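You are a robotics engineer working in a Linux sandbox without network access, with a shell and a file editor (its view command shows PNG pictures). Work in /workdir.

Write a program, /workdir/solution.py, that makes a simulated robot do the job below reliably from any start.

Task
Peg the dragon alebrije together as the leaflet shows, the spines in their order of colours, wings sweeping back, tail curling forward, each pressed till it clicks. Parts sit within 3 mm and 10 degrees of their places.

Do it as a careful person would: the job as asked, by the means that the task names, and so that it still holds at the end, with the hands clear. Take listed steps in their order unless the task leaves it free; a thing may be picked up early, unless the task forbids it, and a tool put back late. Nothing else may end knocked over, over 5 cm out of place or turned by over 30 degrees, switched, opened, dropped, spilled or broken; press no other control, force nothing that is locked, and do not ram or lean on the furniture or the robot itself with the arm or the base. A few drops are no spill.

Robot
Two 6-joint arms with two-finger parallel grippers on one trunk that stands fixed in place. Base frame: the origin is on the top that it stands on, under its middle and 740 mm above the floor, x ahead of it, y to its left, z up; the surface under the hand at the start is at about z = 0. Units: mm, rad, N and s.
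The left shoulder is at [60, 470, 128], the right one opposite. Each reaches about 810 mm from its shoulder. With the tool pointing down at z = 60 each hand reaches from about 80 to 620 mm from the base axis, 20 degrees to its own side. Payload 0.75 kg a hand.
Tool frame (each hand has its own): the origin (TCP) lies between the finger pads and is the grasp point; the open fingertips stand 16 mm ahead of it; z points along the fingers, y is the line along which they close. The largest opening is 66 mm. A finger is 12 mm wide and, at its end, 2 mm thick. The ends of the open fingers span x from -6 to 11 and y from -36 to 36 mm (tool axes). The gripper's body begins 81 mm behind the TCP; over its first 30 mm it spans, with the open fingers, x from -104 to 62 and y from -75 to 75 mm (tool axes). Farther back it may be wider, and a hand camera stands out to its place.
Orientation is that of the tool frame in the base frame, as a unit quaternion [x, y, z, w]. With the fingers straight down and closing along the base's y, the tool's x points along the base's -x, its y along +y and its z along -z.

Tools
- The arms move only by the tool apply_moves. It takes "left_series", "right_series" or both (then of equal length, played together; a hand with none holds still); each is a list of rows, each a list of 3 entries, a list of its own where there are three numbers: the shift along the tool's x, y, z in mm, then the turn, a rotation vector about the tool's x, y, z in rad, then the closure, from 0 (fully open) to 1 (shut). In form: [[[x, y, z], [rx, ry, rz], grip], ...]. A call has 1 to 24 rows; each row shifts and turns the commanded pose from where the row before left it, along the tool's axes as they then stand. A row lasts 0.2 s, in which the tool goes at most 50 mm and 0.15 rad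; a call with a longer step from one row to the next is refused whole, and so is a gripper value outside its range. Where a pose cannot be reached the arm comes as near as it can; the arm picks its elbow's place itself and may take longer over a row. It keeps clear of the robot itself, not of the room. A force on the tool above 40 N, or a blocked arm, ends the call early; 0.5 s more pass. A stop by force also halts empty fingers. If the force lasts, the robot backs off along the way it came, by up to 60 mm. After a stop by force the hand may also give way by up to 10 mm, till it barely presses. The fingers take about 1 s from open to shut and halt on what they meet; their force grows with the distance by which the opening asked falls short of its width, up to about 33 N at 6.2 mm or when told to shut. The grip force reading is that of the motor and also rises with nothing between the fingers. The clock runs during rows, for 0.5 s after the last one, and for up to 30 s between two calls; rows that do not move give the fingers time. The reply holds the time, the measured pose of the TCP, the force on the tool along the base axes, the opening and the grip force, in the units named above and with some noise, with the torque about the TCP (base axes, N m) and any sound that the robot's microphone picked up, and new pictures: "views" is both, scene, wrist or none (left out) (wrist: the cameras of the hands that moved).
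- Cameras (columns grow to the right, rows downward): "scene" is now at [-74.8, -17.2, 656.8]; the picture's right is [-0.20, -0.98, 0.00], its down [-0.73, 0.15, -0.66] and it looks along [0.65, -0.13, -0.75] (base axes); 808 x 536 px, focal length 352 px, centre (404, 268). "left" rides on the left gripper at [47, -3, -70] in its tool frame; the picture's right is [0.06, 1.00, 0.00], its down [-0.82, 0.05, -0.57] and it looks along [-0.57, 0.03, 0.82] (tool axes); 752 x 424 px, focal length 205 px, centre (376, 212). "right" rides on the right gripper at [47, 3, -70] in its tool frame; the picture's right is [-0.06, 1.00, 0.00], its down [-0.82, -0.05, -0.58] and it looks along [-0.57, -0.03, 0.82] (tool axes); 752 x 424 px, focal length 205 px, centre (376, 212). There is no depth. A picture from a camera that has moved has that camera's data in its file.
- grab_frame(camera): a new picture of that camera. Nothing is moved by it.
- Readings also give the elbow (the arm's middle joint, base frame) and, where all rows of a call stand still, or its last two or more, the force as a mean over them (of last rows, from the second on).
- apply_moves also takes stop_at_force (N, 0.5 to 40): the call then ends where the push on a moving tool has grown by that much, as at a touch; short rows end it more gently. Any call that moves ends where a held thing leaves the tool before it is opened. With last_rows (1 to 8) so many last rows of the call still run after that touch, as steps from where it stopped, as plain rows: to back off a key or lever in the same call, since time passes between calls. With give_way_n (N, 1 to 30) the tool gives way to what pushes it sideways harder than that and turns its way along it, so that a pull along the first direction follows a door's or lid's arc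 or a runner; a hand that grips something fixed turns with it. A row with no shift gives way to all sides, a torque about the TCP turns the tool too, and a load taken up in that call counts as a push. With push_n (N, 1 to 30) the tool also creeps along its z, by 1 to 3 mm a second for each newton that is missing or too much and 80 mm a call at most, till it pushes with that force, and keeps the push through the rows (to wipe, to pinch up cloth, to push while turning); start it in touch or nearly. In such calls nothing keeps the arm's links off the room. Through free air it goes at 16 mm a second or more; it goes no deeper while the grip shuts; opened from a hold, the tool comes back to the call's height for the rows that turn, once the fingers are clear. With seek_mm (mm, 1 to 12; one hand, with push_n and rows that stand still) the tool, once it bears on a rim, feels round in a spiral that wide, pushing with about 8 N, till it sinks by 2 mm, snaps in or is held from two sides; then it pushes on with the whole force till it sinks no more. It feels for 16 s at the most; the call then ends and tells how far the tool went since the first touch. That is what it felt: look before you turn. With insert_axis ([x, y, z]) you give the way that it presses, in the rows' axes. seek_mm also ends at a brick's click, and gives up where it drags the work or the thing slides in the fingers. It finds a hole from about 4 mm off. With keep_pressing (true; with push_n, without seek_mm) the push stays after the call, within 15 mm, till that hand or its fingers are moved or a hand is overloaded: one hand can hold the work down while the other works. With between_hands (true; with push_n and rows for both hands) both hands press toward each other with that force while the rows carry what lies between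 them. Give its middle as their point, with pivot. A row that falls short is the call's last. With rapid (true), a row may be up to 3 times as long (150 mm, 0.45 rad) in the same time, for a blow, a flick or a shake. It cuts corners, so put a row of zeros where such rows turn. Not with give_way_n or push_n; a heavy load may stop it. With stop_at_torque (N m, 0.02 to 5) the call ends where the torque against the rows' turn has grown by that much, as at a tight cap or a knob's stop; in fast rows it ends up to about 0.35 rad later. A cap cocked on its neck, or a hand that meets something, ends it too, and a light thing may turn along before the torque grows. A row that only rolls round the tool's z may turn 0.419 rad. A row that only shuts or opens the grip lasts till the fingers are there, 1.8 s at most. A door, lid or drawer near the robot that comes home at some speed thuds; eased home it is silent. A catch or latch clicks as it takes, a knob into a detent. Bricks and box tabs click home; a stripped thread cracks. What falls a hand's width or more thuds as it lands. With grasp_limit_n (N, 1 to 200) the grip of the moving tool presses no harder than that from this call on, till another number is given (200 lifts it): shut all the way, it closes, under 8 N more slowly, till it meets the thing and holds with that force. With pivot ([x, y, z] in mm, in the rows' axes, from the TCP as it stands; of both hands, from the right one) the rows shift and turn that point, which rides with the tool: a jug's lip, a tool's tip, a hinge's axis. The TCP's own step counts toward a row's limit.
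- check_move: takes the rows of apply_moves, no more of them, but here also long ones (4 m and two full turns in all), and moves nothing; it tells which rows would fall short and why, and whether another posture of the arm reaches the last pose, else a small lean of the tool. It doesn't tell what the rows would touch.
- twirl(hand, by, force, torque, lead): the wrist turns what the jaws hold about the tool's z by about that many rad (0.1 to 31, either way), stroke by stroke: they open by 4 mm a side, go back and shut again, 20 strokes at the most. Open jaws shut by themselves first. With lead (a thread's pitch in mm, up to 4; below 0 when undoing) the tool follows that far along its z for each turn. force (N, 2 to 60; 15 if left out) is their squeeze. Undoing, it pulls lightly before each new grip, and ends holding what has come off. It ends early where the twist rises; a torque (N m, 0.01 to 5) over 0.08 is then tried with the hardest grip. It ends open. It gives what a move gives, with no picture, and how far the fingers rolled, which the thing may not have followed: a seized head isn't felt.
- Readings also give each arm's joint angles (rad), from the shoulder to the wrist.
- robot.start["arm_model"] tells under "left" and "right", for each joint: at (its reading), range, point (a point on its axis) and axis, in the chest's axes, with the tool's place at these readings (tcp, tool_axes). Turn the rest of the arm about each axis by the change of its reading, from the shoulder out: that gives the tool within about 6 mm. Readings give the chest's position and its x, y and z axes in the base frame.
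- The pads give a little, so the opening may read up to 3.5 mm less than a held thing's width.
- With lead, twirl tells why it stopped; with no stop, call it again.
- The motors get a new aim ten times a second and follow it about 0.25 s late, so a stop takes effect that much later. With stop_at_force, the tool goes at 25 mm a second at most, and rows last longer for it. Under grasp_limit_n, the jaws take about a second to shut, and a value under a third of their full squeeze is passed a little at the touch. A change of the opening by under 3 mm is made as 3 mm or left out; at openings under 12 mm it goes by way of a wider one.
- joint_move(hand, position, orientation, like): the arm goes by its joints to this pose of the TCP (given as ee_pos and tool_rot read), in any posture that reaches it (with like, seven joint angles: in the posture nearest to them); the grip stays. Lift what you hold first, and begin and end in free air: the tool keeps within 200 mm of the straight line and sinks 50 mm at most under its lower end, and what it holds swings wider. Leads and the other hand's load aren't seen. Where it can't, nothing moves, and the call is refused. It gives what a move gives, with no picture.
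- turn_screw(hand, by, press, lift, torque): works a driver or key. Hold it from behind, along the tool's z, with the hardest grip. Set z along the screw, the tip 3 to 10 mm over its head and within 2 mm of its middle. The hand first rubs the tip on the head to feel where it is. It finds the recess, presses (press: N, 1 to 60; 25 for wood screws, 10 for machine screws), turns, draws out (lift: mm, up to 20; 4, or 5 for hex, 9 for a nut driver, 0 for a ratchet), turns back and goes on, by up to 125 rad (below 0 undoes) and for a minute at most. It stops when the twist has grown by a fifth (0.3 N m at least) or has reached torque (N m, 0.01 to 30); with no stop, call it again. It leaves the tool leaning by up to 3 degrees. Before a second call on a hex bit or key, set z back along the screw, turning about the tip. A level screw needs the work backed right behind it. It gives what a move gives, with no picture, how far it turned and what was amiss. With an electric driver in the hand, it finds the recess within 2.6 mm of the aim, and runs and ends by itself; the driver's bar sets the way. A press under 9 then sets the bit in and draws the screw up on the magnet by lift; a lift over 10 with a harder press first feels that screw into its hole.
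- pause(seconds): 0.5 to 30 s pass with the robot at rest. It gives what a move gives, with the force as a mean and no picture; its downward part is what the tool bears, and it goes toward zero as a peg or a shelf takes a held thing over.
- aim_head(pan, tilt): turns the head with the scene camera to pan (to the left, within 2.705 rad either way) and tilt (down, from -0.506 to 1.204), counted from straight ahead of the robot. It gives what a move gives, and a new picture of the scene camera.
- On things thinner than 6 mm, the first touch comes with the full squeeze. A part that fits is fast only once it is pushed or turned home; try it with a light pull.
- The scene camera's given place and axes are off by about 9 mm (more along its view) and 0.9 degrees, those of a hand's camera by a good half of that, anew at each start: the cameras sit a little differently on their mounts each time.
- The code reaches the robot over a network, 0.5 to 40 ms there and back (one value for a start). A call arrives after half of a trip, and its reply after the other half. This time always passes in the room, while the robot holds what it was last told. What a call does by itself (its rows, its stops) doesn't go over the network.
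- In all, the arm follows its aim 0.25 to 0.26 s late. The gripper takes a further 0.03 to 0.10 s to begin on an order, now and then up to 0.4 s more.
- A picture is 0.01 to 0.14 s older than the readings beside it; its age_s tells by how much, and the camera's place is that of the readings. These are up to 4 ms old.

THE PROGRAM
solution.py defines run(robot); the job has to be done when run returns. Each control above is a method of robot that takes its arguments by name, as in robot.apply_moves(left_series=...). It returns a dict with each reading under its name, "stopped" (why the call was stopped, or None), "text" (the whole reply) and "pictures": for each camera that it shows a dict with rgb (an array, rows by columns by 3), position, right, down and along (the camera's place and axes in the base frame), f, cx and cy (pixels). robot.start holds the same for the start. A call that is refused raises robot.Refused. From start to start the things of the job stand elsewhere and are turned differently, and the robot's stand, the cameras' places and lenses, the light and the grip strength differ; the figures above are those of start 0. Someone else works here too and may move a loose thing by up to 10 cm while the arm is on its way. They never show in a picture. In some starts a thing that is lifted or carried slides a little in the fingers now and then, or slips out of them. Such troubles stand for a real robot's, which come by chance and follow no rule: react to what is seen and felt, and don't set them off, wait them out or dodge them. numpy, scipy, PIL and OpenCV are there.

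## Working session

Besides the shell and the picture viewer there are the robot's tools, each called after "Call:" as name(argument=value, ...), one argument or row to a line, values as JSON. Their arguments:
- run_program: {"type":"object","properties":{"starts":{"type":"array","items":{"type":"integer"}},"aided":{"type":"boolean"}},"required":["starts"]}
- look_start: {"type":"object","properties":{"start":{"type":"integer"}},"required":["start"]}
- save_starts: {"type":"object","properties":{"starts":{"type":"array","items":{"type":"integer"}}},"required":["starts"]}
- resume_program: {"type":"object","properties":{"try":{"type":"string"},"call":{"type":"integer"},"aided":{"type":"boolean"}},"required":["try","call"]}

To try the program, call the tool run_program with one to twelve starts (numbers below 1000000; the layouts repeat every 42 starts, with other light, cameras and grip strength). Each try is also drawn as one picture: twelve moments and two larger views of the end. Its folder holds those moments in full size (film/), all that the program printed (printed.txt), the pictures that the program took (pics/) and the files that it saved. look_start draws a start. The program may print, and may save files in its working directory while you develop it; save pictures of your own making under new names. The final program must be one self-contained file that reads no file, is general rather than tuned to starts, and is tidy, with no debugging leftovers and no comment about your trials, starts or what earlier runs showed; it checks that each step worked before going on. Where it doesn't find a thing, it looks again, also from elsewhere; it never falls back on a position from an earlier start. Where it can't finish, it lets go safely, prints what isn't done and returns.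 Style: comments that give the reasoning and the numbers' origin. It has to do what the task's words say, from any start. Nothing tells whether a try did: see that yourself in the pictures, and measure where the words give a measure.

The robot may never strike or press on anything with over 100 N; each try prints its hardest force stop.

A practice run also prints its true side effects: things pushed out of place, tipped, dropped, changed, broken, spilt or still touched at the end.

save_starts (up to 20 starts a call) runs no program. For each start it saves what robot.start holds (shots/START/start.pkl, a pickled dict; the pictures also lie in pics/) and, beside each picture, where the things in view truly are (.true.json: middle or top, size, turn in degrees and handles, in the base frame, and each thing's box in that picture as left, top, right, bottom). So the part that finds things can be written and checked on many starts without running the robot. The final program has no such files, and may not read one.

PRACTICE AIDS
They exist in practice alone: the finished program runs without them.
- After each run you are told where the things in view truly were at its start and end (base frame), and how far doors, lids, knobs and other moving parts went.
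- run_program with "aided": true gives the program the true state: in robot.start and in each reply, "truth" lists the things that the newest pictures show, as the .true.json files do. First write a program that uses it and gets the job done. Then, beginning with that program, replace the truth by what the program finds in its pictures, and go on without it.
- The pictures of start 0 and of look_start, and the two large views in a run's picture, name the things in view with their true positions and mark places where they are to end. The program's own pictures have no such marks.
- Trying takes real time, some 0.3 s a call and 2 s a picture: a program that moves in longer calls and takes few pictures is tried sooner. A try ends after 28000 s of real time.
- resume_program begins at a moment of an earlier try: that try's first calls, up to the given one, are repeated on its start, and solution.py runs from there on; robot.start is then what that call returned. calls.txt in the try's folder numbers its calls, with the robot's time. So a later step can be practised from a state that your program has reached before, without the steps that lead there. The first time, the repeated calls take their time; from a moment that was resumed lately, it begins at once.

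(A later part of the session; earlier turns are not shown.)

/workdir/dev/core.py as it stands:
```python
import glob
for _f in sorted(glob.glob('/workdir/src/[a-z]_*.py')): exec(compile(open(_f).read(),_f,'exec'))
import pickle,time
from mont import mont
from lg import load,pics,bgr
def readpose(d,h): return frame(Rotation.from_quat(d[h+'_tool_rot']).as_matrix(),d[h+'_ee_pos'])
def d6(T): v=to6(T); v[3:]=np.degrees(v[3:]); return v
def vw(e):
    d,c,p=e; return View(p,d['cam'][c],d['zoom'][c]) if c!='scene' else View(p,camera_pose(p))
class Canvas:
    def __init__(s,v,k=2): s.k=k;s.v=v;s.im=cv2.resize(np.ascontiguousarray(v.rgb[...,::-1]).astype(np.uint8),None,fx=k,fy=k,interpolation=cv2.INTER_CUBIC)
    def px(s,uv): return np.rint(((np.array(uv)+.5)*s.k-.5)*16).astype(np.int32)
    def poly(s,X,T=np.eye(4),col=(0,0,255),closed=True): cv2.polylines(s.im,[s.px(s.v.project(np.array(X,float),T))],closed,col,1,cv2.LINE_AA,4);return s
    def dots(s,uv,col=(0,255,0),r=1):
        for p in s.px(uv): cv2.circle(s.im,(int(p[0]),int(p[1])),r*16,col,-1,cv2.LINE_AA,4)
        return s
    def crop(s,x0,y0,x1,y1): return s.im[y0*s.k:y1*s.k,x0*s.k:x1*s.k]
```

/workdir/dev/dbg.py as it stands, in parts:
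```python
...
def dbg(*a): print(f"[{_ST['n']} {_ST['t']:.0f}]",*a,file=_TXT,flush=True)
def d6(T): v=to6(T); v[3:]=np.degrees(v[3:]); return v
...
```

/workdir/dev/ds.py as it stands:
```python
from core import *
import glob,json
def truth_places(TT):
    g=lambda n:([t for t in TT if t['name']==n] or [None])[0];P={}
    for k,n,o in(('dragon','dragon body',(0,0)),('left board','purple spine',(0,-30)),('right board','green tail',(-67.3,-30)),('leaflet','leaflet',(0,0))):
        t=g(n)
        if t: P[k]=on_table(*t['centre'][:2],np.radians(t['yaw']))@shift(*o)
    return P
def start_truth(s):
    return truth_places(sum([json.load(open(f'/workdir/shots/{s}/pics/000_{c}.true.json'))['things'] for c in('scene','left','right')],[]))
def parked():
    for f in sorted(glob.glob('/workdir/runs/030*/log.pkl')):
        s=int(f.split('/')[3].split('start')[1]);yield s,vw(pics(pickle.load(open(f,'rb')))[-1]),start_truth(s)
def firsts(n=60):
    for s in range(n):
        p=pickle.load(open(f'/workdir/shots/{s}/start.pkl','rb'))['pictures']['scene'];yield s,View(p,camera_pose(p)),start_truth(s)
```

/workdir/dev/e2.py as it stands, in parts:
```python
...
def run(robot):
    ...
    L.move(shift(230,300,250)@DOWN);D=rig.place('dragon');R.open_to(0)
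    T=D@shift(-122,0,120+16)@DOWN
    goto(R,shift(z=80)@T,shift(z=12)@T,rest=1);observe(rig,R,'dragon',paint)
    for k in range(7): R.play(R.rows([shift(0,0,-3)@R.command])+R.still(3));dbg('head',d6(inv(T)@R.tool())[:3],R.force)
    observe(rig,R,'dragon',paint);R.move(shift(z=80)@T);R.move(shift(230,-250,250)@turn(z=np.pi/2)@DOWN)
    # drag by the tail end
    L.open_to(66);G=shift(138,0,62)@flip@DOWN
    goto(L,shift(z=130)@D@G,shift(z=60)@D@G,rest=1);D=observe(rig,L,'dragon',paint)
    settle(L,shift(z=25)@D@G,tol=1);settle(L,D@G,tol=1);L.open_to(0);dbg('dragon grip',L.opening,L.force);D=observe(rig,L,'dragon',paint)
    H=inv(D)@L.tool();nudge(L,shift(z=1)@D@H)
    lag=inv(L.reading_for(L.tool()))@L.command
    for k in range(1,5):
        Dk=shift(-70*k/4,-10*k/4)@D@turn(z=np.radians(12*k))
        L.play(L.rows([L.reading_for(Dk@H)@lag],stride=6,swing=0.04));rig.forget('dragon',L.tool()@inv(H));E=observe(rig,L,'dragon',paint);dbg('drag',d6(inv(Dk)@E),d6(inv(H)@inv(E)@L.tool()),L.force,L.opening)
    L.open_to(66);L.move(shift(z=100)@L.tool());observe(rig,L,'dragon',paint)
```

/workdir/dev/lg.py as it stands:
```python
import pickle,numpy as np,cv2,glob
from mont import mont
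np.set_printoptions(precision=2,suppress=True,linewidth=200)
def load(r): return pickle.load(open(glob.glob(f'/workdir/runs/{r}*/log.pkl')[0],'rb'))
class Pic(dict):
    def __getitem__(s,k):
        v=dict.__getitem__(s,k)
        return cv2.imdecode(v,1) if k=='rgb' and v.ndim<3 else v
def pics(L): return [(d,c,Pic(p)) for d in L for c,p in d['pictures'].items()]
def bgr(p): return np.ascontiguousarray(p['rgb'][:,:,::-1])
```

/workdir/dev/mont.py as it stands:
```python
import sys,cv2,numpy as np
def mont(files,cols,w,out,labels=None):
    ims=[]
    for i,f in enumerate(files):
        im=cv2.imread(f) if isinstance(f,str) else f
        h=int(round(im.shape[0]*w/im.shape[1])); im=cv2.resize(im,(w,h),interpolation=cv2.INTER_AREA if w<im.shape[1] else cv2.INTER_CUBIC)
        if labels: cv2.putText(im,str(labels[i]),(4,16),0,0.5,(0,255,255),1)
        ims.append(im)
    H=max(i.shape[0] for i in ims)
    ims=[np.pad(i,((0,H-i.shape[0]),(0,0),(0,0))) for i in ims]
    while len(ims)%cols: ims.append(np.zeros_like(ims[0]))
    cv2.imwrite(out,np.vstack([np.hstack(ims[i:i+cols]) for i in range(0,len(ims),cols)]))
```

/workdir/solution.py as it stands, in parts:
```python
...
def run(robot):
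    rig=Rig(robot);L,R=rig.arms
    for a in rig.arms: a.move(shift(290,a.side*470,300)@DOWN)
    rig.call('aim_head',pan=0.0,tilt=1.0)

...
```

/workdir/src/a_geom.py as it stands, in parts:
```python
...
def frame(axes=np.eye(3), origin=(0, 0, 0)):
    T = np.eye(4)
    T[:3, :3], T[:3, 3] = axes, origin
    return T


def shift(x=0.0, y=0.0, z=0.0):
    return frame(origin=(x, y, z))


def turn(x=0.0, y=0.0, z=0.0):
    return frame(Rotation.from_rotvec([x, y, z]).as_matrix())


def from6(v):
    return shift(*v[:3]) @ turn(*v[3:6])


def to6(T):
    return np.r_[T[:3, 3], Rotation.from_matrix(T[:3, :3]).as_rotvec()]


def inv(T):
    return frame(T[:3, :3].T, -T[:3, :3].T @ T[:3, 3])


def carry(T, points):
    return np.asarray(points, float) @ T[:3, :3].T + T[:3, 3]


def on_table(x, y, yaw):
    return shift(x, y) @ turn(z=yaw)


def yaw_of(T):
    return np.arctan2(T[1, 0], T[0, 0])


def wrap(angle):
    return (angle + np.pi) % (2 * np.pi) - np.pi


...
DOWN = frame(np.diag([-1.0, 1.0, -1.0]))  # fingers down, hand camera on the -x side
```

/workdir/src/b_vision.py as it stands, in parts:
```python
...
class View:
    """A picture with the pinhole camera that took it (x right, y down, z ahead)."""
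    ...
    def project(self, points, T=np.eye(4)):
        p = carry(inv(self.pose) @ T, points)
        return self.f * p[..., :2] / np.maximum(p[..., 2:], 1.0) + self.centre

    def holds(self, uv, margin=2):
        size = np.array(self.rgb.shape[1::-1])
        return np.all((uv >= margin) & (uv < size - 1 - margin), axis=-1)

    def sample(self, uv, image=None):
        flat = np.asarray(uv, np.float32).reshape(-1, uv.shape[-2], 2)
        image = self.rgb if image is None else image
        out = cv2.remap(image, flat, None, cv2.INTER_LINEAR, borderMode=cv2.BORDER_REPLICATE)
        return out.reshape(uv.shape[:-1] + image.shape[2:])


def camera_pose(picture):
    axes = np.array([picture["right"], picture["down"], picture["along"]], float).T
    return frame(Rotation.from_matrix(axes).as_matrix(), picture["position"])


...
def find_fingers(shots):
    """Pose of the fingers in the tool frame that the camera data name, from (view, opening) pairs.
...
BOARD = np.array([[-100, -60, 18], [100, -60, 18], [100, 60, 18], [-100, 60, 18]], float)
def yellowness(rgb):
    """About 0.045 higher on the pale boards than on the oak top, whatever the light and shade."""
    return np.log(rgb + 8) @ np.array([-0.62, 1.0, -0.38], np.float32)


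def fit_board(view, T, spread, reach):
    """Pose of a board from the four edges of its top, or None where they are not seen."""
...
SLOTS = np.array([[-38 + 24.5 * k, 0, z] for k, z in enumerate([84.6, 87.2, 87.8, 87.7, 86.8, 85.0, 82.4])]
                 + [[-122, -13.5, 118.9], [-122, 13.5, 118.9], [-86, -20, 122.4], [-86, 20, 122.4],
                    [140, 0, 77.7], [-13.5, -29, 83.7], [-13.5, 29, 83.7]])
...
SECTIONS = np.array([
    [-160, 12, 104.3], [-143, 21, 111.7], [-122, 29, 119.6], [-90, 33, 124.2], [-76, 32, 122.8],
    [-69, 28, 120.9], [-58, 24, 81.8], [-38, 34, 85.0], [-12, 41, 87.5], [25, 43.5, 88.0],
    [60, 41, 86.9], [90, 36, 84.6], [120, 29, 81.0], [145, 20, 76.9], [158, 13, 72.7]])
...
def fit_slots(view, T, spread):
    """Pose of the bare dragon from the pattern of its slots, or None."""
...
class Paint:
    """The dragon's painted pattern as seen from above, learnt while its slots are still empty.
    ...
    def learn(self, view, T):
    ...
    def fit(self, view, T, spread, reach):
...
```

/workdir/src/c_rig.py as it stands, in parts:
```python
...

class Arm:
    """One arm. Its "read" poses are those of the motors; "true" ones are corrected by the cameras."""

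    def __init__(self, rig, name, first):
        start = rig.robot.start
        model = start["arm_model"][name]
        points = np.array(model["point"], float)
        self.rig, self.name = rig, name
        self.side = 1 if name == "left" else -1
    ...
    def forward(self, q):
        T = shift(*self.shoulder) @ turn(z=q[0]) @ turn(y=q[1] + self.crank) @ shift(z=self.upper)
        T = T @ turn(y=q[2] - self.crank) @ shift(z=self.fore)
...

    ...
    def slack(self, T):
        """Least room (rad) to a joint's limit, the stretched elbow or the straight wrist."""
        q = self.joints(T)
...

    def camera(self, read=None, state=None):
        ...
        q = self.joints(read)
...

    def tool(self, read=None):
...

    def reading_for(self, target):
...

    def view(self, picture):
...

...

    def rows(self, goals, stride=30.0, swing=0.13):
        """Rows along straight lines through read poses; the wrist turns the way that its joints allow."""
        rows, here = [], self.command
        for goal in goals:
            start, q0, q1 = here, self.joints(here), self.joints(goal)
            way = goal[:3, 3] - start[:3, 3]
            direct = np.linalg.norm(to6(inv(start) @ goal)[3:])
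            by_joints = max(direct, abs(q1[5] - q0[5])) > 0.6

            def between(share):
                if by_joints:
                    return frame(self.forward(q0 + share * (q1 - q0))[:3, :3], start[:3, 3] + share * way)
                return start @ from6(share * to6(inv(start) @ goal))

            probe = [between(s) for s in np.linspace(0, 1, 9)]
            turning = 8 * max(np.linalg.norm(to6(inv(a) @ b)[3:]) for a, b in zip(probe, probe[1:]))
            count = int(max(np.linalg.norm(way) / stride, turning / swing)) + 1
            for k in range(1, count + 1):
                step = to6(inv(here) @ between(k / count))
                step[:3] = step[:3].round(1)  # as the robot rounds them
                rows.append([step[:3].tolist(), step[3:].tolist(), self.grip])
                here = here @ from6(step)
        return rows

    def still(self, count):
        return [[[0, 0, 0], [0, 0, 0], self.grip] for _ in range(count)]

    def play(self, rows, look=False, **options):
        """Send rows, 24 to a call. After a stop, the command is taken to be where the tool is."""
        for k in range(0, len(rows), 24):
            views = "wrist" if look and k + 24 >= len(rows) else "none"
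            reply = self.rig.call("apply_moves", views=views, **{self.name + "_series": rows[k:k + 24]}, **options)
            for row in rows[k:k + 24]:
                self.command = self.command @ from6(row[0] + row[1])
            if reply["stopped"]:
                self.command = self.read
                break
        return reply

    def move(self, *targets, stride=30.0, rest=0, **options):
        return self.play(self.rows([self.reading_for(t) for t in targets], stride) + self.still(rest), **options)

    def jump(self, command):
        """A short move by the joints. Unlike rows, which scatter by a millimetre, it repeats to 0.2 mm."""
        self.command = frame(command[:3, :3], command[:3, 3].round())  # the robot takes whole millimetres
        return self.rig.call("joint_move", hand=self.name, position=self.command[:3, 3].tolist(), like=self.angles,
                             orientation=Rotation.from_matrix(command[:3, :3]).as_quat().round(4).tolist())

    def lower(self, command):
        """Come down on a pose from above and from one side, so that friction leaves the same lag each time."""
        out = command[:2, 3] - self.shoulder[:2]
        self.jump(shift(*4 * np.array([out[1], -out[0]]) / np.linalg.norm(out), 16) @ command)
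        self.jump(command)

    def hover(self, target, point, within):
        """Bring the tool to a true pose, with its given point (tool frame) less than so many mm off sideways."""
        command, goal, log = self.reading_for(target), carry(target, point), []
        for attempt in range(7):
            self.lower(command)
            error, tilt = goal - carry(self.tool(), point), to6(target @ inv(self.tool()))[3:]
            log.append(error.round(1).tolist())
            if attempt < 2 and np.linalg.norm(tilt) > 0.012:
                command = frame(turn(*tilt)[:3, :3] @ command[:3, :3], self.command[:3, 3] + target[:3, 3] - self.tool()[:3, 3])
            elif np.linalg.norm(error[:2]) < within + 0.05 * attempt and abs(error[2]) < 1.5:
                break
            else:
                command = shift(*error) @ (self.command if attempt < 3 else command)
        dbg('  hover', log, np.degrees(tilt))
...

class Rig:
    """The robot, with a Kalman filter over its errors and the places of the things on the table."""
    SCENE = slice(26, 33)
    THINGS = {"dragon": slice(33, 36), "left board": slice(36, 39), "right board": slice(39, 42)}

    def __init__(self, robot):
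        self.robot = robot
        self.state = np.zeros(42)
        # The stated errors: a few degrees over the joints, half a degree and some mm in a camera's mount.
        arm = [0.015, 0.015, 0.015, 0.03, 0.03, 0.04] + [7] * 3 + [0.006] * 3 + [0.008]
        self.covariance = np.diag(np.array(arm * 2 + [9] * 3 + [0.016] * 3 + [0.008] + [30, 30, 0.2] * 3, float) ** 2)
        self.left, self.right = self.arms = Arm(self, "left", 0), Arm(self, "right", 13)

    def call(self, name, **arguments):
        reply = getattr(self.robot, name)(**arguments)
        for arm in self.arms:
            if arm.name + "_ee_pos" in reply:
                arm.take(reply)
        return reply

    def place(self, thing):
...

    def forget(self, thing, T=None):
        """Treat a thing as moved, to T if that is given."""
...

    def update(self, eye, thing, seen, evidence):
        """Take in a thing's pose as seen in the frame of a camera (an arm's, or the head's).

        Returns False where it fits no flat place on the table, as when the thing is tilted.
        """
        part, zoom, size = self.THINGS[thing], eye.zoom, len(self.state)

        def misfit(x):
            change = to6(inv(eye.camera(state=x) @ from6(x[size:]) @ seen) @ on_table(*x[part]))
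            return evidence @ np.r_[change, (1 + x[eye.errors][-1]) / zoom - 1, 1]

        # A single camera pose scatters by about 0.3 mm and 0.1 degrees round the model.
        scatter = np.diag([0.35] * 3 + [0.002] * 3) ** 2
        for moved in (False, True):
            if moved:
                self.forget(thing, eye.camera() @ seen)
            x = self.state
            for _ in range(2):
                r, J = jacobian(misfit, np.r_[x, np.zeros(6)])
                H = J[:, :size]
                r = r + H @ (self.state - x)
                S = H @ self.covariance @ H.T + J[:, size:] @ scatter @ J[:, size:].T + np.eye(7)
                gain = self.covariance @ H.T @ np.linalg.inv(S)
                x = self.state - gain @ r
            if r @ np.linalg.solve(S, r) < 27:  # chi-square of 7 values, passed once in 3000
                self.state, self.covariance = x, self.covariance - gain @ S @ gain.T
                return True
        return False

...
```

View /workdir/tmp/m.png

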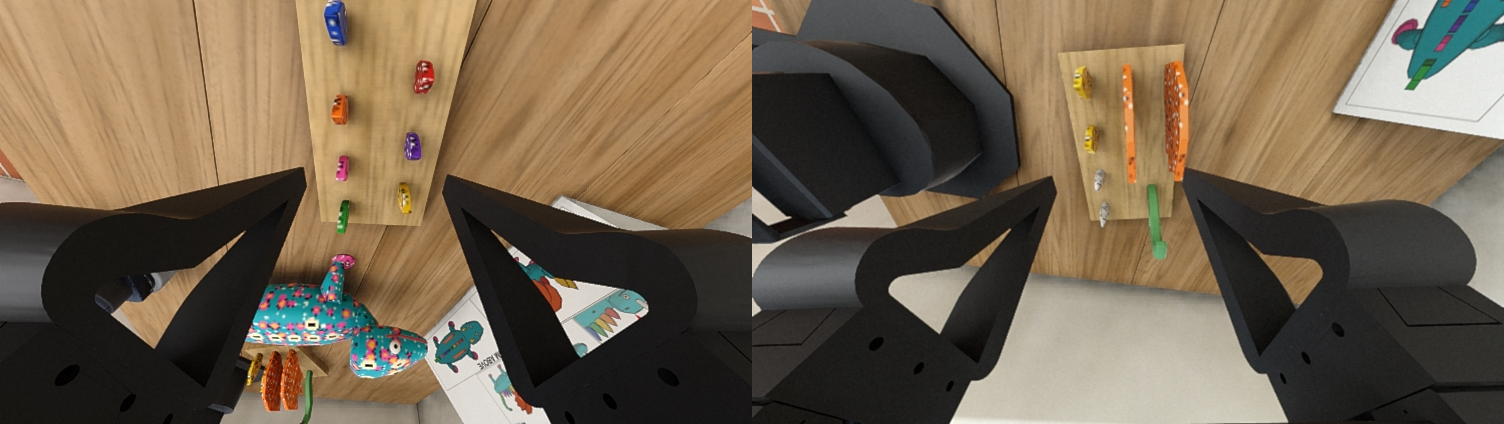

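```bash
cd /workdir; cat > src/b2_survey.py <<'E'
# ---------------------------------------------------------------------------
# Finding things anywhere on the table, to about 2 cm
# ---------------------------------------------------------------------------

OAK = np.array([150.0, 117.0, 78.0])  # the top's colour in plain light
HUES = {"red": 356, "orange": 21, "yellow": 45, "green": 118, "blue": 226, "purple": 280, "pink": 333}


def lattice(xs, ys):
    return np.stack(np.meshgrid(xs, ys), -1).reshape(-1, 2).astype(float)


def ramp(value, low, high):
    return np.clip((value - low) / (high - low), 0, 1)


class Cues:
    """Maps of a picture, each from 0 to 1, with the colour cast taken out by way of the table top."""

    def __init__(self, view):
        uv = view.project(np.pad(lattice(range(100, 520, 6), range(-520, 520, 6)), ((0, 0), (0, 1))))
        top = view.sample(uv[view.holds(uv)])
        like_oak = (top[:, 0] > 1.1 * top[:, 1]) & (top[:, 1] > 1.15 * top[:, 2]) & (top[:, 2] > 0.35 * top[:, 0])
        rgb = view.rgb * np.float32(OAK / (np.median(top[like_oak], 0) if like_oak.sum() > 50 else OAK))
        self.hue, self.saturation, value = cv2.split(cv2.cvtColor(rgb / 255, cv2.COLOR_RGB2HSV))
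        lit = ramp(value, 0.22, 0.32)  # the arms are darker than that
        # Wood has a hue of 33 degrees and a saturation under 0.62.
        needed = np.where(self.hue_off(36) < 26, 0.68, 0.33)
        self.paint = lit * ramp(self.saturation - needed, -0.06, 0.06)
        self.teal = self.paint * ramp(self.hue_off(184), 30, 18)
        self.paper = ramp(value, 0.45, 0.55) * ramp(self.saturation, 0.25, 0.17)
        self.wood = lit * (1 - self.paint) * ramp(self.saturation, 0.25, 0.33)
        pale = ramp(cv2.GaussianBlur(yellowness(rgb), (0, 0), 0.8) - yellowness(OAK), 0.008, 0.035)
        self.board = self.wood * pale + 0.5 * (1 - self.wood)  # what is not wood may hide either

    def hue_off(self, hue):
        return np.abs((self.hue - hue + 180) % 360 - 180)


def search(view, layers, around, within, swing):
    """Best place for a flat template, so many mm and rad from a pose, and its rating.

    Each layer is (cue map, height, points, weight): the mean of the cue at these points counts so much.
    """
    cell, radius = 4.0, 66  # in mm, and in cells: the leaflet's template is the widest
    steps = cell * np.arange(-int(within / cell) - radius, int(within / cell) + radius + 1)
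    x, y = np.meshgrid(around[0, 3] + steps, around[1, 3] + steps)
    maps = []
    for cue, height, _, _ in layers:
        uv = view.project(np.stack([x, y, np.full_like(x, height)], -1))
        maps.append(view.sample(uv, cv2.GaussianBlur(np.float32(cue), (0, 0), 0.8)) * view.holds(uv))
    best = -np.inf, None
    for yaw in yaw_of(around) + np.arange(-swing, swing, 0.06):
        rating = 0
        for image, (_, _, points, weight) in zip(maps, layers):
            kernel = np.zeros((2 * radius + 1, 2 * radius + 1), np.float32)
            columns, rows = (np.rint(points @ turn(z=yaw)[:2, :2].T / cell).astype(int) + radius).T
            np.add.at(kernel, (rows, columns), weight / len(points))
            rating = rating + cv2.matchTemplate(image, kernel, cv2.TM_CCORR)
        i, j = np.unravel_index(np.argmax(rating), rating.shape)
        if rating[i, j] > best[0]:
            best = rating[i, j], on_table(x[0, j + radius], y[i + radius, 0], wrap(yaw))
    return best


def dragon_template(cues):
    points = lattice(range(-184, 185, 4), range(-72, 73, 4))
    x, y = points.T
    beyond = np.hypot(np.maximum(np.abs(y) - np.interp(x, *SECTIONS[:, :2].T), 0), np.maximum(np.abs(x) - 158, 0))
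    head, inside, outside = x < -63, beyond == 0, (beyond > 10) & (beyond < 26)
    # Teal is the ground between the painted dots; the slots have cream rings.
    skin = cv2.morphologyEx(np.float32(cues.teal), cv2.MORPH_CLOSE, np.ones((7, 7), np.uint8))
    cream = ramp(cues.saturation, 0.4, 0.25) * skin
    return [(skin, 100, points[head & inside], 0.35), (skin, 65, points[~head & inside], 0.65),
            (skin, 100, points[head & outside], -0.25), (skin, 65, points[~head & outside], -0.35),
            (cream, 120, SLOTS[7:11, :2], 0.15), (cream, 86, SLOTS[:7, :2], 0.15)]


def board_template(cues, standing):
    """The pale top and the paint of the parts that still stand on it, given as points of the board's frame."""
    points = lattice(range(-124, 125, 4), range(-84, 85, 4))
    beyond = np.maximum(np.abs(points[:, 0]) - 100, np.abs(points[:, 1]) - 60)
    layers = [(cues.board, 12, points[beyond < -2], 1.0), (cues.board, 12, points[beyond > 6], -1.0)]
    for height in np.unique(standing[:, 2]):
        level = standing[standing[:, 2] == height, :2]
        layers.append((cues.paint * (1 - cues.teal), height, level, 0.4 * len(level) / len(standing)))
    return layers


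def leaflet_template(cues):
    """The sheet's foot, 420 mm long; the frame lies on its middle, with y away from the robot."""
    beside = np.r_[lattice(range(-250, -221, 4), range(0, 40, 4)), lattice(range(222, 251, 4), range(0, 40, 4))]
    return [(cues.wood, 20, lattice(range(-204, 205, 4), range(-4, 30, 4)), -0.6),
            (cues.paper, 20, lattice(range(-204, 205, 4), range(-4, 30, 4)), 0.6),
            (cues.paper, 0, lattice(range(-204, 205, 4), range(-30, -4, 4)), -0.6), (cues.paper, 0, beside, -0.4)]


E
cd dev; cat > sv1.py <<'E'
from ds import *
import sys
SP=[(-50,30),(-25,-30),(50,30),(75,-30),(-75,-30),(0,30),(25,-30)]
ST={'left board':np.array([(x,y,36) for x,y in SP],float),'right board':np.array([(-75,-35,36),(-25,-35,36),(-75,5,36),(-75,45,36),(52,30,36)]+[(x,y,80) for x in(-65,-45,-25) for y in(5,45)]+[(86,30,80)],float)}
for s,v,P in (parked() if sys.argv[1]=='p' else firsts(int(sys.argv[1]))):
    t0=time.time();c=Cues(v);o=[]
    for k,lay,ar,w,sw in(('dragon',dragon_template(c),on_table(280,0,0),300,np.pi),('left board',board_template(c,ST['left board']),on_table(320,340,0),280,np.pi),('right board',board_template(c,ST['right board']),on_table(320,-360,0),280,np.pi),('leaflet',leaflet_template(c),on_table(450,0,-np.pi/2),250,0.8)):
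        r,T=search(v,lay,ar,w,sw)
        if k=='leaflet': 
            if k in P: T=T@shift(0,97)
            else: o.append(f'{r:.2f} @{T[0,3]:.0f},{T[1,3]:.0f},{np.degrees(yaw_of(T)):.0f}');continue
        if k in P: e=T[:2,3]-P[k][:2,3];o.append(f'{r:.2f} {e[0]:.0f},{e[1]:.0f},{np.degrees(wrap(yaw_of(T)-yaw_of(P[k]))):.0f}')
    print(s,' | '.join(o),round(time.time()-t0,1))
E
sed -i "s#src/\[a-z\]_\*.py'))#src/[a-z]*_*.py'),key=lambda f:f.replace('_','0'))#" core.py; head -2 core.py; python3 sv1.py p
```

```text
import glob
for _f in sorted(glob.glob('/workdir/src/[a-z]*_*.py'),key=lambda f:f.replace('_','0')): exec(compile(open(_f).read(),_f,'exec'))
0 0.70 -24,-15,8 | 1.07 -6,-5,2 | 0.89 -14,-6,2 | 0.46 @498,-4,-101 1.6
1 0.66 9,-11,1 | 1.02 12,-6,1 | 0.88 7,5,1 | 0.52 @494,72,-84 1.6
10 0.74 -32,2,0 | 1.12 -18,-7,-2 | 0.89 -28,8,1 | 0.47 @426,-116,-84 1.6
14 0.75 -5,12,-4 | 1.07 3,13,-1 | 0.97 -17,15,3 | 0.50 @538,-84,-95 1.6
15 0.68 -6,-16,-1 | 0.99 -3,-8,1 | 0.94 -1,-13,-1 | 0.49 -4,-9,-2 1.6
2 0.72 5,15,2 | 1.10 15,6,-1 | 0.94 10,21,1 | 0.50 @486,-96,-84 1.6
21 0.66 -4,8,-1 | 1.09 -4,0,-1 | 0.91 -9,8,2 | 0.51 @486,136,-101 1.6
36 0.62 17,19,3 | 0.98 12,22,-2 | 0.92 -2,27,-1 | 0.51 @498,-152,-84 1.6
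4 0.65 -20,3,-1 | 1.00 -11,14,1 | 0.93 -10,3,4 | 0.45 -12,18,1 1.6
5 0.69 -11,-13,2 | 1.10 3,-17,1 | 0.90 -3,-4,-3 | 0.51 @478,-56,-84 1.6
8 0.63 12,-5,-1 | 1.13 2,-1,2 | 0.92 -4,-2,-1 | 0.52 @514,4,-81 1.6
9 0.67 -11,10,-1 | 1.02 -19,-5,2 | 0.95 -12,3,1 | 0.51 @502,-92,-98 1.5
```

```bash
cd /workdir/dev; python3 sv1.py 42 | cut -c1-110 | awk '{print}' | head -c 3800
```

```text
0 0.68 -20,-7,1 | 1.08 -10,-1,-2 | 0.88 -14,-2,2 | 0.30 @498,4,-101 1.6
1 0.66 13,-11,1 | 1.09 12,-6,-2 | 0.84 7,5,-2 | 0.50 @494,72,-84 1.6
2 0.73 5,19,-2 | 1.04 11,-2,-1 | 0.92 2,21,1 | 0.50 @478,-96,-84 1.6
3 0.63 -9,-13,175 | 1.06 0,-11,3 | 0.90 5,-15,-1 | 0.50 @494,24,-88 1.6
4 0.64 -24,11,3 | 1.00 -11,18,1 | 0.95 -10,7,4 | 0.45 -12,18,1 1.6
5 0.70 -15,-9,-1 | 1.08 3,-17,1 | 0.89 -3,-4,-3 | 0.51 @478,-56,-84 1.6
6 0.78 -4,4,2 | 0.99 6,2,-0 | 0.91 -6,-4,-1 | 0.47 @466,80,-98 1.6
7 0.68 -14,-1,2 | 1.04 -1,22,1 | 0.95 -18,4,-0 | 0.52 @470,76,-91 1.6
8 0.63 12,-1,-1 | 1.12 2,3,-1 | 0.92 -4,-2,2 | 0.52 @514,4,-81 1.6
9 0.66 -11,10,-1 | 1.04 -19,-9,2 | 0.97 -12,3,1 | 0.51 @502,-92,-98 1.6
10 0.74 -32,2,0 | 1.07 -10,-3,-2 | 0.85 -24,8,1 | 0.48 @426,-112,-84 1.6
11 0.61 -12,-1,-1 | 1.07 3,-4,-1 | 0.99 -5,1,2 | 0.47 @478,64,-101 1.7
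12 0.77 -11,20,0 | 1.04 -3,22,-1 | 0.95 -11,2,0 | 0.50 @478,164,-81 1.6
13 0.77 -8,4,-1 | 1.05 -6,-5,-0 | 0.95 -7,5,-1 | 0.43 @454,112,-91 1.6
14 0.74 -5,12,-4 | 1.10 7,13,2 | 0.95 -13,15,3 | 0.45 @542,-84,-95 1.6
15 0.73 -6,-16,-1 | 1.01 -7,-8,1 | 0.94 -5,-13,-1 | 0.50 -8,-9,-2 1.6
16 0.68 -7,-3,176 | 1.09 0,-6,-1 | 0.99 -10,4,-0 | 0.44 -1,-7,-3 1.6
17 0.78 4,-5,-1 | 1.01 10,2,1 | 0.90 1,-14,2 | 0.50 @542,16,-98 1.6
18 0.71 -7,-1,-2 | 1.03 -4,11,2 | 0.98 -13,4,2 | 0.41 @458,172,-95 1.6
19 0.55 -4,-5,-4 | 1.05 -22,-31,-1 | 0.97 -18,-6,2 | 0.47 @462,-52,-84 1.6
20 0.61 8,-17,-0 | 1.02 -1,-22,-1 | 0.89 -13,-13,2 | 0.49 @462,-180,-84 1.6
21 0.66 -4,8,-1 | 1.10 -4,0,-1 | 0.91 -5,-4,2 | 0.52 @486,136,-101 1.6
22 0.70 -6,2,1 | 0.96 -4,-8,-1 | 0.89 -4,-20,3 | 0.49 -4,-15,-1 1.7
23 0.56 -17,-3,7 | 0.97 2,-7,-2 | 0.87 1,6,0 | 0.53 @514,-84,-95 1.7
24 0.66 -8,-16,-4 | 1.08 -8,-3,1 | 0.88 -15,-16,-0 | 0.51 @458,-92,-77 1.7
25 0.64 -26,1,3 | 1.09 -11,-8,-0 | 0.99 -11,2,5 | 0.50 @518,-40,-95 1.6
26 0.66 -9,-1,1 | 1.04 -3,13,1 | 0.93 -4,12,-0 | 0.50 @518,-84,-88 1.6
27 0.61 -12,34,159 | 1.05 13,12,-0 | 0.86 -7,6,-2 | 0.51 -4,-3,-2 1.6
28 0.65 4,-5,0 | 1.00 13,1,1 | 0.90 11,-10,2 | 0.43 @522,36,-95 1.6
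29 0.64 -11,-2,-2 | 1.05 -13,1,1 | 0.95 -8,7,1 | 0.53 @494,20,-81 1.6
30 0.69 4,2,-0 | 1.02 7,8,4 | 0.91 7,5,5 | 0.48 9,17,-0 1.6
31 0.58 0,-12,4 | 0.99 14,-1,0 | 0.91 7,-9,4 | 0.53 @498,-204,-91 1.6
32 0.72 4,-8,-1 | 1.08 9,-2,-1 | 0.86 3,9,-2 | 0.46 @510,112,-88 1.6
33 0.67 5,-1,2 | 0.92 21,27,3 | 0.83 4,8,0 | 0.51 19,12,-2 1.6
34 0.66 7,23,1 | 1.11 2,13,4 | 0.93 14,9,2 | 0.50 @486,108,-105 1.6
35 0.63 -19,4,1 | 0.94 -14,-7,1 | 0.91 -14,7,2 | 0.52 @458,128,-95 1.6
36 0.62 21,15,3 | 0.97 16,18,-2 | 0.93 2,23,-1 | 0.51 @502,-152,-84 1.6
37 0.77 0,6,-1 | 0.99 2,-2,0 | 0.82 -6,1,2 | 0.48 @478,-80,-95 1.6
38 0.70 6,-3,-2 | 1.03 3,-13,1 | 0.89 9,-7,-3 | 0.43 @534,-84,-84 1.6
39 0.65 -1,8,174 | 1.01 12,7,1 | 0.81 4,11,-3 | 0.46 @498,116,-77 1.6
40 0.74 -20,11,-0 | 0.98 -0,13,-1 | 0.98 -24,18,1 | 0.45 @470,116,-108 1.6
41 0.64 -17,8,2 | 1.09 -15,-3,2 | 1.00 -14,6,0 | 0.51 @502,-188,-98 1.6
```

```bash
cd /workdir; python3 - <<'E'
s=open('src/c_rig.py').read()
a=s.index('    def rows(self, goals');b=s.index('    def still(self')
s=s[:a]+'''    def links(self, T):
        """Shoulder, elbow and wrist."""
        azimuth, lean = self.joints(T)[:2] + [0, self.crank]
        up = np.array([np.cos(azimuth) * np.sin(lean), np.sin(azimuth) * np.sin(lean), np.cos(lean)])
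        return np.array([self.shoulder, self.shoulder + self.upper * up, carry(T, [0, 0, -self.hand])])

    def path(self, start, goals, stride=30.0, swing=0.13):
        """Poses along straight lines through the goals; the wrist turns the way that its joints allow."""
        poses = []
        for goal in goals:
            q0, q1, way = self.joints(start), self.joints(goal), goal[:3, 3] - start[:3, 3]
            direct = to6(inv(start) @ goal)
            by_joints = max(np.linalg.norm(direct[3:]), abs(q1[5] - q0[5])) > 0.6

            def between(share):
                turned = self.forward(q0 + share * (q1 - q0)) if by_joints and share < 1 else start @ from6(share * direct)
                return frame(turned[:3, :3], start[:3, 3] + share * way)

            probe = [between(s) for s in np.linspace(0, 1, 7)]
            turning = 6 * max(np.linalg.norm(to6(inv(a) @ b)[3:]) for a, b in zip(probe, probe[1:]))
            count = int(np.ceil(max(np.linalg.norm(way) / stride, turning / swing) - 0.01))
            poses += [between(k / count) for k in range(1, count + 1)]
            start = goal
        return poses

    def rows(self, goals, stride=30.0, swing=0.13):
        rows, here = [], self.command
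        for pose in self.path(here, goals, stride, swing):
            step = to6(inv(here) @ pose)
            step[:3] = step[:3].round(1)  # as the robot rounds them
            rows.append([step[:3].tolist(), step[3:].tolist(), self.grip])
            here = here @ from6(step)
        return rows

'''+s[b:]
a=s.index('    def play(self');b=s.index('class Rig:')
s=s[:a]+'''    def play(self, rows, look=False, **options):
        """Send rows, 24 to a call. After a stop, the command is taken to be where the tool is."""
        for k in range(0, len(rows), 24):
            views = "wrist" if look and k + 24 >= len(rows) else "none"
            reply = self.rig.call("apply_moves", views=views, **{self.name + "_series": rows[k:k + 24]}, **options)
            for row in rows[k:k + 24]:
                self.command = self.command @ from6(row[0] + row[1])
            if reply["stopped"]:
                self.command = self.read
                raise Trouble(f"the {self.name} arm was stopped ({reply['stopped']})")
        return reply

    def move(self, *targets, stride=30.0, rest=1, **options):
        return self.play(self.rows([self.reading_for(t) for t in targets], stride) + self.still(rest), **options)

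    def jump(self, command):
        """A short move by the joints. Unlike rows, which scatter by a millimetre, it repeats to 0.2 mm."""
        command = frame(command[:3, :3], command[:3, 3].round())  # the robot takes whole millimetres
        reply = self.rig.call("joint_move", hand=self.name, position=command[:3, 3].tolist(), like=self.angles,
                              orientation=Rotation.from_matrix(command[:3, :3]).as_quat().round(4).tolist())
        self.command = self.read if reply["stopped"] else command
        if reply["stopped"]:
            raise Trouble(f"the {self.name} arm was stopped ({reply['stopped']})")

    def lower(self, command):
        """Come down on a pose from above and from one side, so that friction leaves the same lag each time."""
        out = command[:2, 3] - self.shoulder[:2]
        self.jump(shift(*3 * np.array([out[1], -out[0]]) / np.linalg.norm(out), 16) @ command)
        self.jump(command)

    def hover(self, target, point, within):
        """Bring the tool to a true pose, with its given point (tool frame) less than so many mm off sideways."""
        # Coming down, friction leaves the tool up to a centimetre high or low, so the first try stays clear.
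        command, goal, log = shift(z=3) @ self.reading_for(target), carry(target, point), []
        for attempt in range(7):
            self.lower(command)
            error, tilt = goal - carry(self.tool(), point), to6(target @ inv(self.tool()))[3:]
            log.append(error.round(1).tolist())
            if np.linalg.norm(error) > 14 or np.linalg.norm(tilt) > 0.09:
                raise Trouble(f"something is in the {self.name} hand's way")
            if attempt < 2 and np.linalg.norm(tilt) > 0.012:
                command = frame(turn(*tilt)[:3, :3] @ command[:3, :3],
                                self.command[:3, 3] + target[:3, 3] - self.tool()[:3, 3])
            elif np.linalg.norm(error[:2]) < within + 0.05 * attempt and abs(error[2]) < 1.5:
                break
            else:
                command = shift(*error) @ (self.command if attempt < 3 else command)
        dbg('  hover', log, np.degrees(tilt))

    def rise(self, height, **options):
        """Straight up after a descent: shoulder, elbow and wrist first turn back through their friction."""
        q = self.joints(self.command)
        self.jump(shift(z=4) @ self.forward(q + [0, -0.015, -0.018, 0, 0.008, 0]) @ inv(self.forward(q)) @ self.command)
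        self.jump(shift(z=14) @ self.command)
        return self.play(self.rows([self.towards(self.command, height - 18)], 20) + self.still(1), **options)

    def towards(self, T, height):
        """The pose so much higher, or as high as the arm reaches straight above it."""
        return next((shift(z=z) @ T for z in np.arange(height, 0, -5) if self.slack(shift(z=z) @ T) > 0), T)

    def open_to(self, width, **options):
        self.grip = float(np.clip(1 - width / 66, 0, 1))
        return self.play(self.still(2), **options)

    def look(self):
        return self.play(self.still(1), look=True)["pictures"][self.name]


'''+s[b:]
s=s.replace('''class Arm:''','''class Trouble(Exception):
    """A step did not go as planned; the job looks round and takes it up again."""


class Arm:''')
s=s.replace('''    SCENE = slice(26, 33)
    THINGS = {"dragon": slice(33, 36), "left board": slice(36, 39), "right board": slice(39, 42)}''','''    THINGS = {"dragon": slice(26, 29), "left board": slice(29, 32), "right board": slice(32, 35)}''')
s=s.replace('np.zeros(42)','np.zeros(35)').replace(' + [9] * 3 + [0.016] * 3 + [0.008] + [30',' + [30')
s=s.replace('''        self.robot = robot
''','''        self.robot, self.clicks = robot, 0
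''')
s=s.replace('''        reply = getattr(self.robot, name)(**arguments)
''','''        try:
            reply = getattr(self.robot, name)(**arguments)
        except self.robot.Refused as refusal:
            raise Trouble(f"the robot refused a move ({refusal})") from None
        self.clicks += "snap" in reply["text"]
''')
s=s.replace('''    def update(self, eye''','''    def touch(self, thing):
        """A thing that was touched may have slid by a few millimetres."""
        part = self.THINGS[thing]
        self.covariance[part, part] += np.diag([2.0, 2.0, 0.015]) ** 2

    def update(self, eye''')
s=s.replace("(an arm's, or the head's)","")
open('src/c_rig.py','w').write(s)
E
cat > src/d_room.py <<'E'
# ---------------------------------------------------------------------------
# The parts. A part's frame lies on its shoulder, z up the peg, x toward the dragon's tail.
# ---------------------------------------------------------------------------

PEG = 14.0  # length of every peg
SEAT = 1.1  # a clicked part's shoulder lies so far above the slot's black bottom edge in SLOTS


class Part:
    """One part: its socket on the board, its slot in the dragon, its outline (x, z) and how it is taken."""

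    def __init__(self, name, board, socket, slot, outline, thickness, grip, yaws, opening, top, lean=0.0, pitch=0.0):
        self.name, self.board, self.socket, self.slot = name, board, socket, slot
        self.thickness, self.opening, self.top = thickness, opening, top
        # The pads' middle lies 2.5 mm from the TCP toward the camera. Pitch lifts the camera.
        self.grasps = [shift(grip[0], 0, grip[1]) @ turn(y=pitch) @ turn(z=yaw) @ DOWN @ shift(-2.5) for yaw in yaws]
        # Top-heavy parts lean in their loose sockets, about the peg's middle.
        self.lean = shift(z=-PEG / 2) @ turn(y=lean) @ shift(z=PEG / 2)
        corners = np.array(outline, float)
        rim = np.concatenate([np.linspace(a, b, int(np.linalg.norm(b - a) / 7) + 2) for a, b in zip(corners, corners[1:])])
        self.balls = np.c_[rim[:, 0], np.zeros(len(rim)), rim[:, 1], np.full(len(rim), thickness / 2)]
        self.state, self.held = "board", None  # then "hand", "slot" and, after the click, "home"

    def standing(self, board):
        return board @ shift(*self.socket, BOARD[0, 2]) @ self.lean

    def seated(self, dragon):
        return dragon @ shift(*SLOTS[self.slot])


SPINE_SOCKETS = [(-50, 30), (-25, -30), (50, 30), (75, -30), (-75, -30), (0, 30), (25, -30)]


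def leaflet_steps():
    """The parts in the leaflet's order. Outlines and sockets are measured from hand pictures."""
    parts = [Part(f"{colour} spine", "left board", SPINE_SOCKETS[k], k, [(-7, 4), (-7, h - 15), (0, h - 4), (7, h - 15), (7, 4)],
                  8, (0, 23), (0, np.pi), 24, (0, h))
             for k, (colour, h) in enumerate(zip(HUES, (34, 40, 45, 47, 45, 40, 34)))]
    # The horns stand only 27 mm apart, so the fingers close along the body, with the other horn between them.
    parts += [Part("horn", "right board", socket, slot, [(0, 6), (0, 40)], 12, (0, 24), (np.pi / 2,), 26, (0, 46))
              for socket, slot in (((25, -35), 8), ((75, -35), 7))]
    # Ears, tail and wings are taken high, so that the gripper's rail and camera pass over their tall neighbours.
    parts += [Part("ear", "right board", socket, slot, [(-4, 4), (-10, 28), (0, 53), (10, 28), (4, 4)],
                   7, (0, 31), (0, np.pi), 17, (0, 56)) for socket, slot in (((-25, -35), 9), ((-75, -35), 10))]
    parts.append(Part("tail", "right board", (50, 30), 11, [(0, 6), (2, 18), (28, 52), (36, 78), (26, 96), (12, 98)],
                      12, (6, 33), (0,), 24, (12, 104), lean=0.052, pitch=0.05))
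    wing = [(-10, 3), (-14, 41), (0, 70), (30, 89), (64, 85), (73, 60), (64, 34), (8, 3)]
    parts += [Part("wing", "right board", socket, slot, wing, 7, (0, 38), (0,), 17, (7, 82), lean=0.07, pitch=0.05)
              for socket, slot in (((-75, 45), 13), ((-75, 5), 12))]
    return parts


# ---------------------------------------------------------------------------
# The room, as balls (x, y, z, radius), and the hand, as boxes
# ---------------------------------------------------------------------------


def placed(T, balls):
    return np.c_[carry(T, balls[:, :3]), balls[:, 3]]


def string_of_balls(a, b, radius):
    count = int(np.linalg.norm(np.subtract(b, a)) / (0.7 * radius)) + 2
    return np.c_[np.linspace(a, b, count), np.full(count, radius)]


DRAGON = np.array([[x, 0, ridge - width + 3, width] for x, width, ridge in SECTIONS]
                  + [[x, y, z, r] for x in (-35, 100) for side in (-1, 1) for y, z, r in ((54 * side, 8, 18), (42 * side, 35, 16))])
BOARD_BALLS = np.c_[lattice(np.linspace(-91, 91, 14), np.linspace(-51, 51, 8)), np.full((112, 2), 9.0)]
# The sheet is 420 mm wide and 265 mm high and leans back by a quarter of that.
LEAFLET = np.array([[x, 0.25 * z + 10, z, 14] for x, z in lattice(np.linspace(-200, 200, 23), np.linspace(10, 255, 15))]
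                   + [[x, y, 20, 20] for x, y in lattice((-190, 190), range(30, 190, 25))])
POLE = np.r_[string_of_balls((0, 0, 30), (-70, 0, 600), 30), [[0, 0, 0, 55]]]
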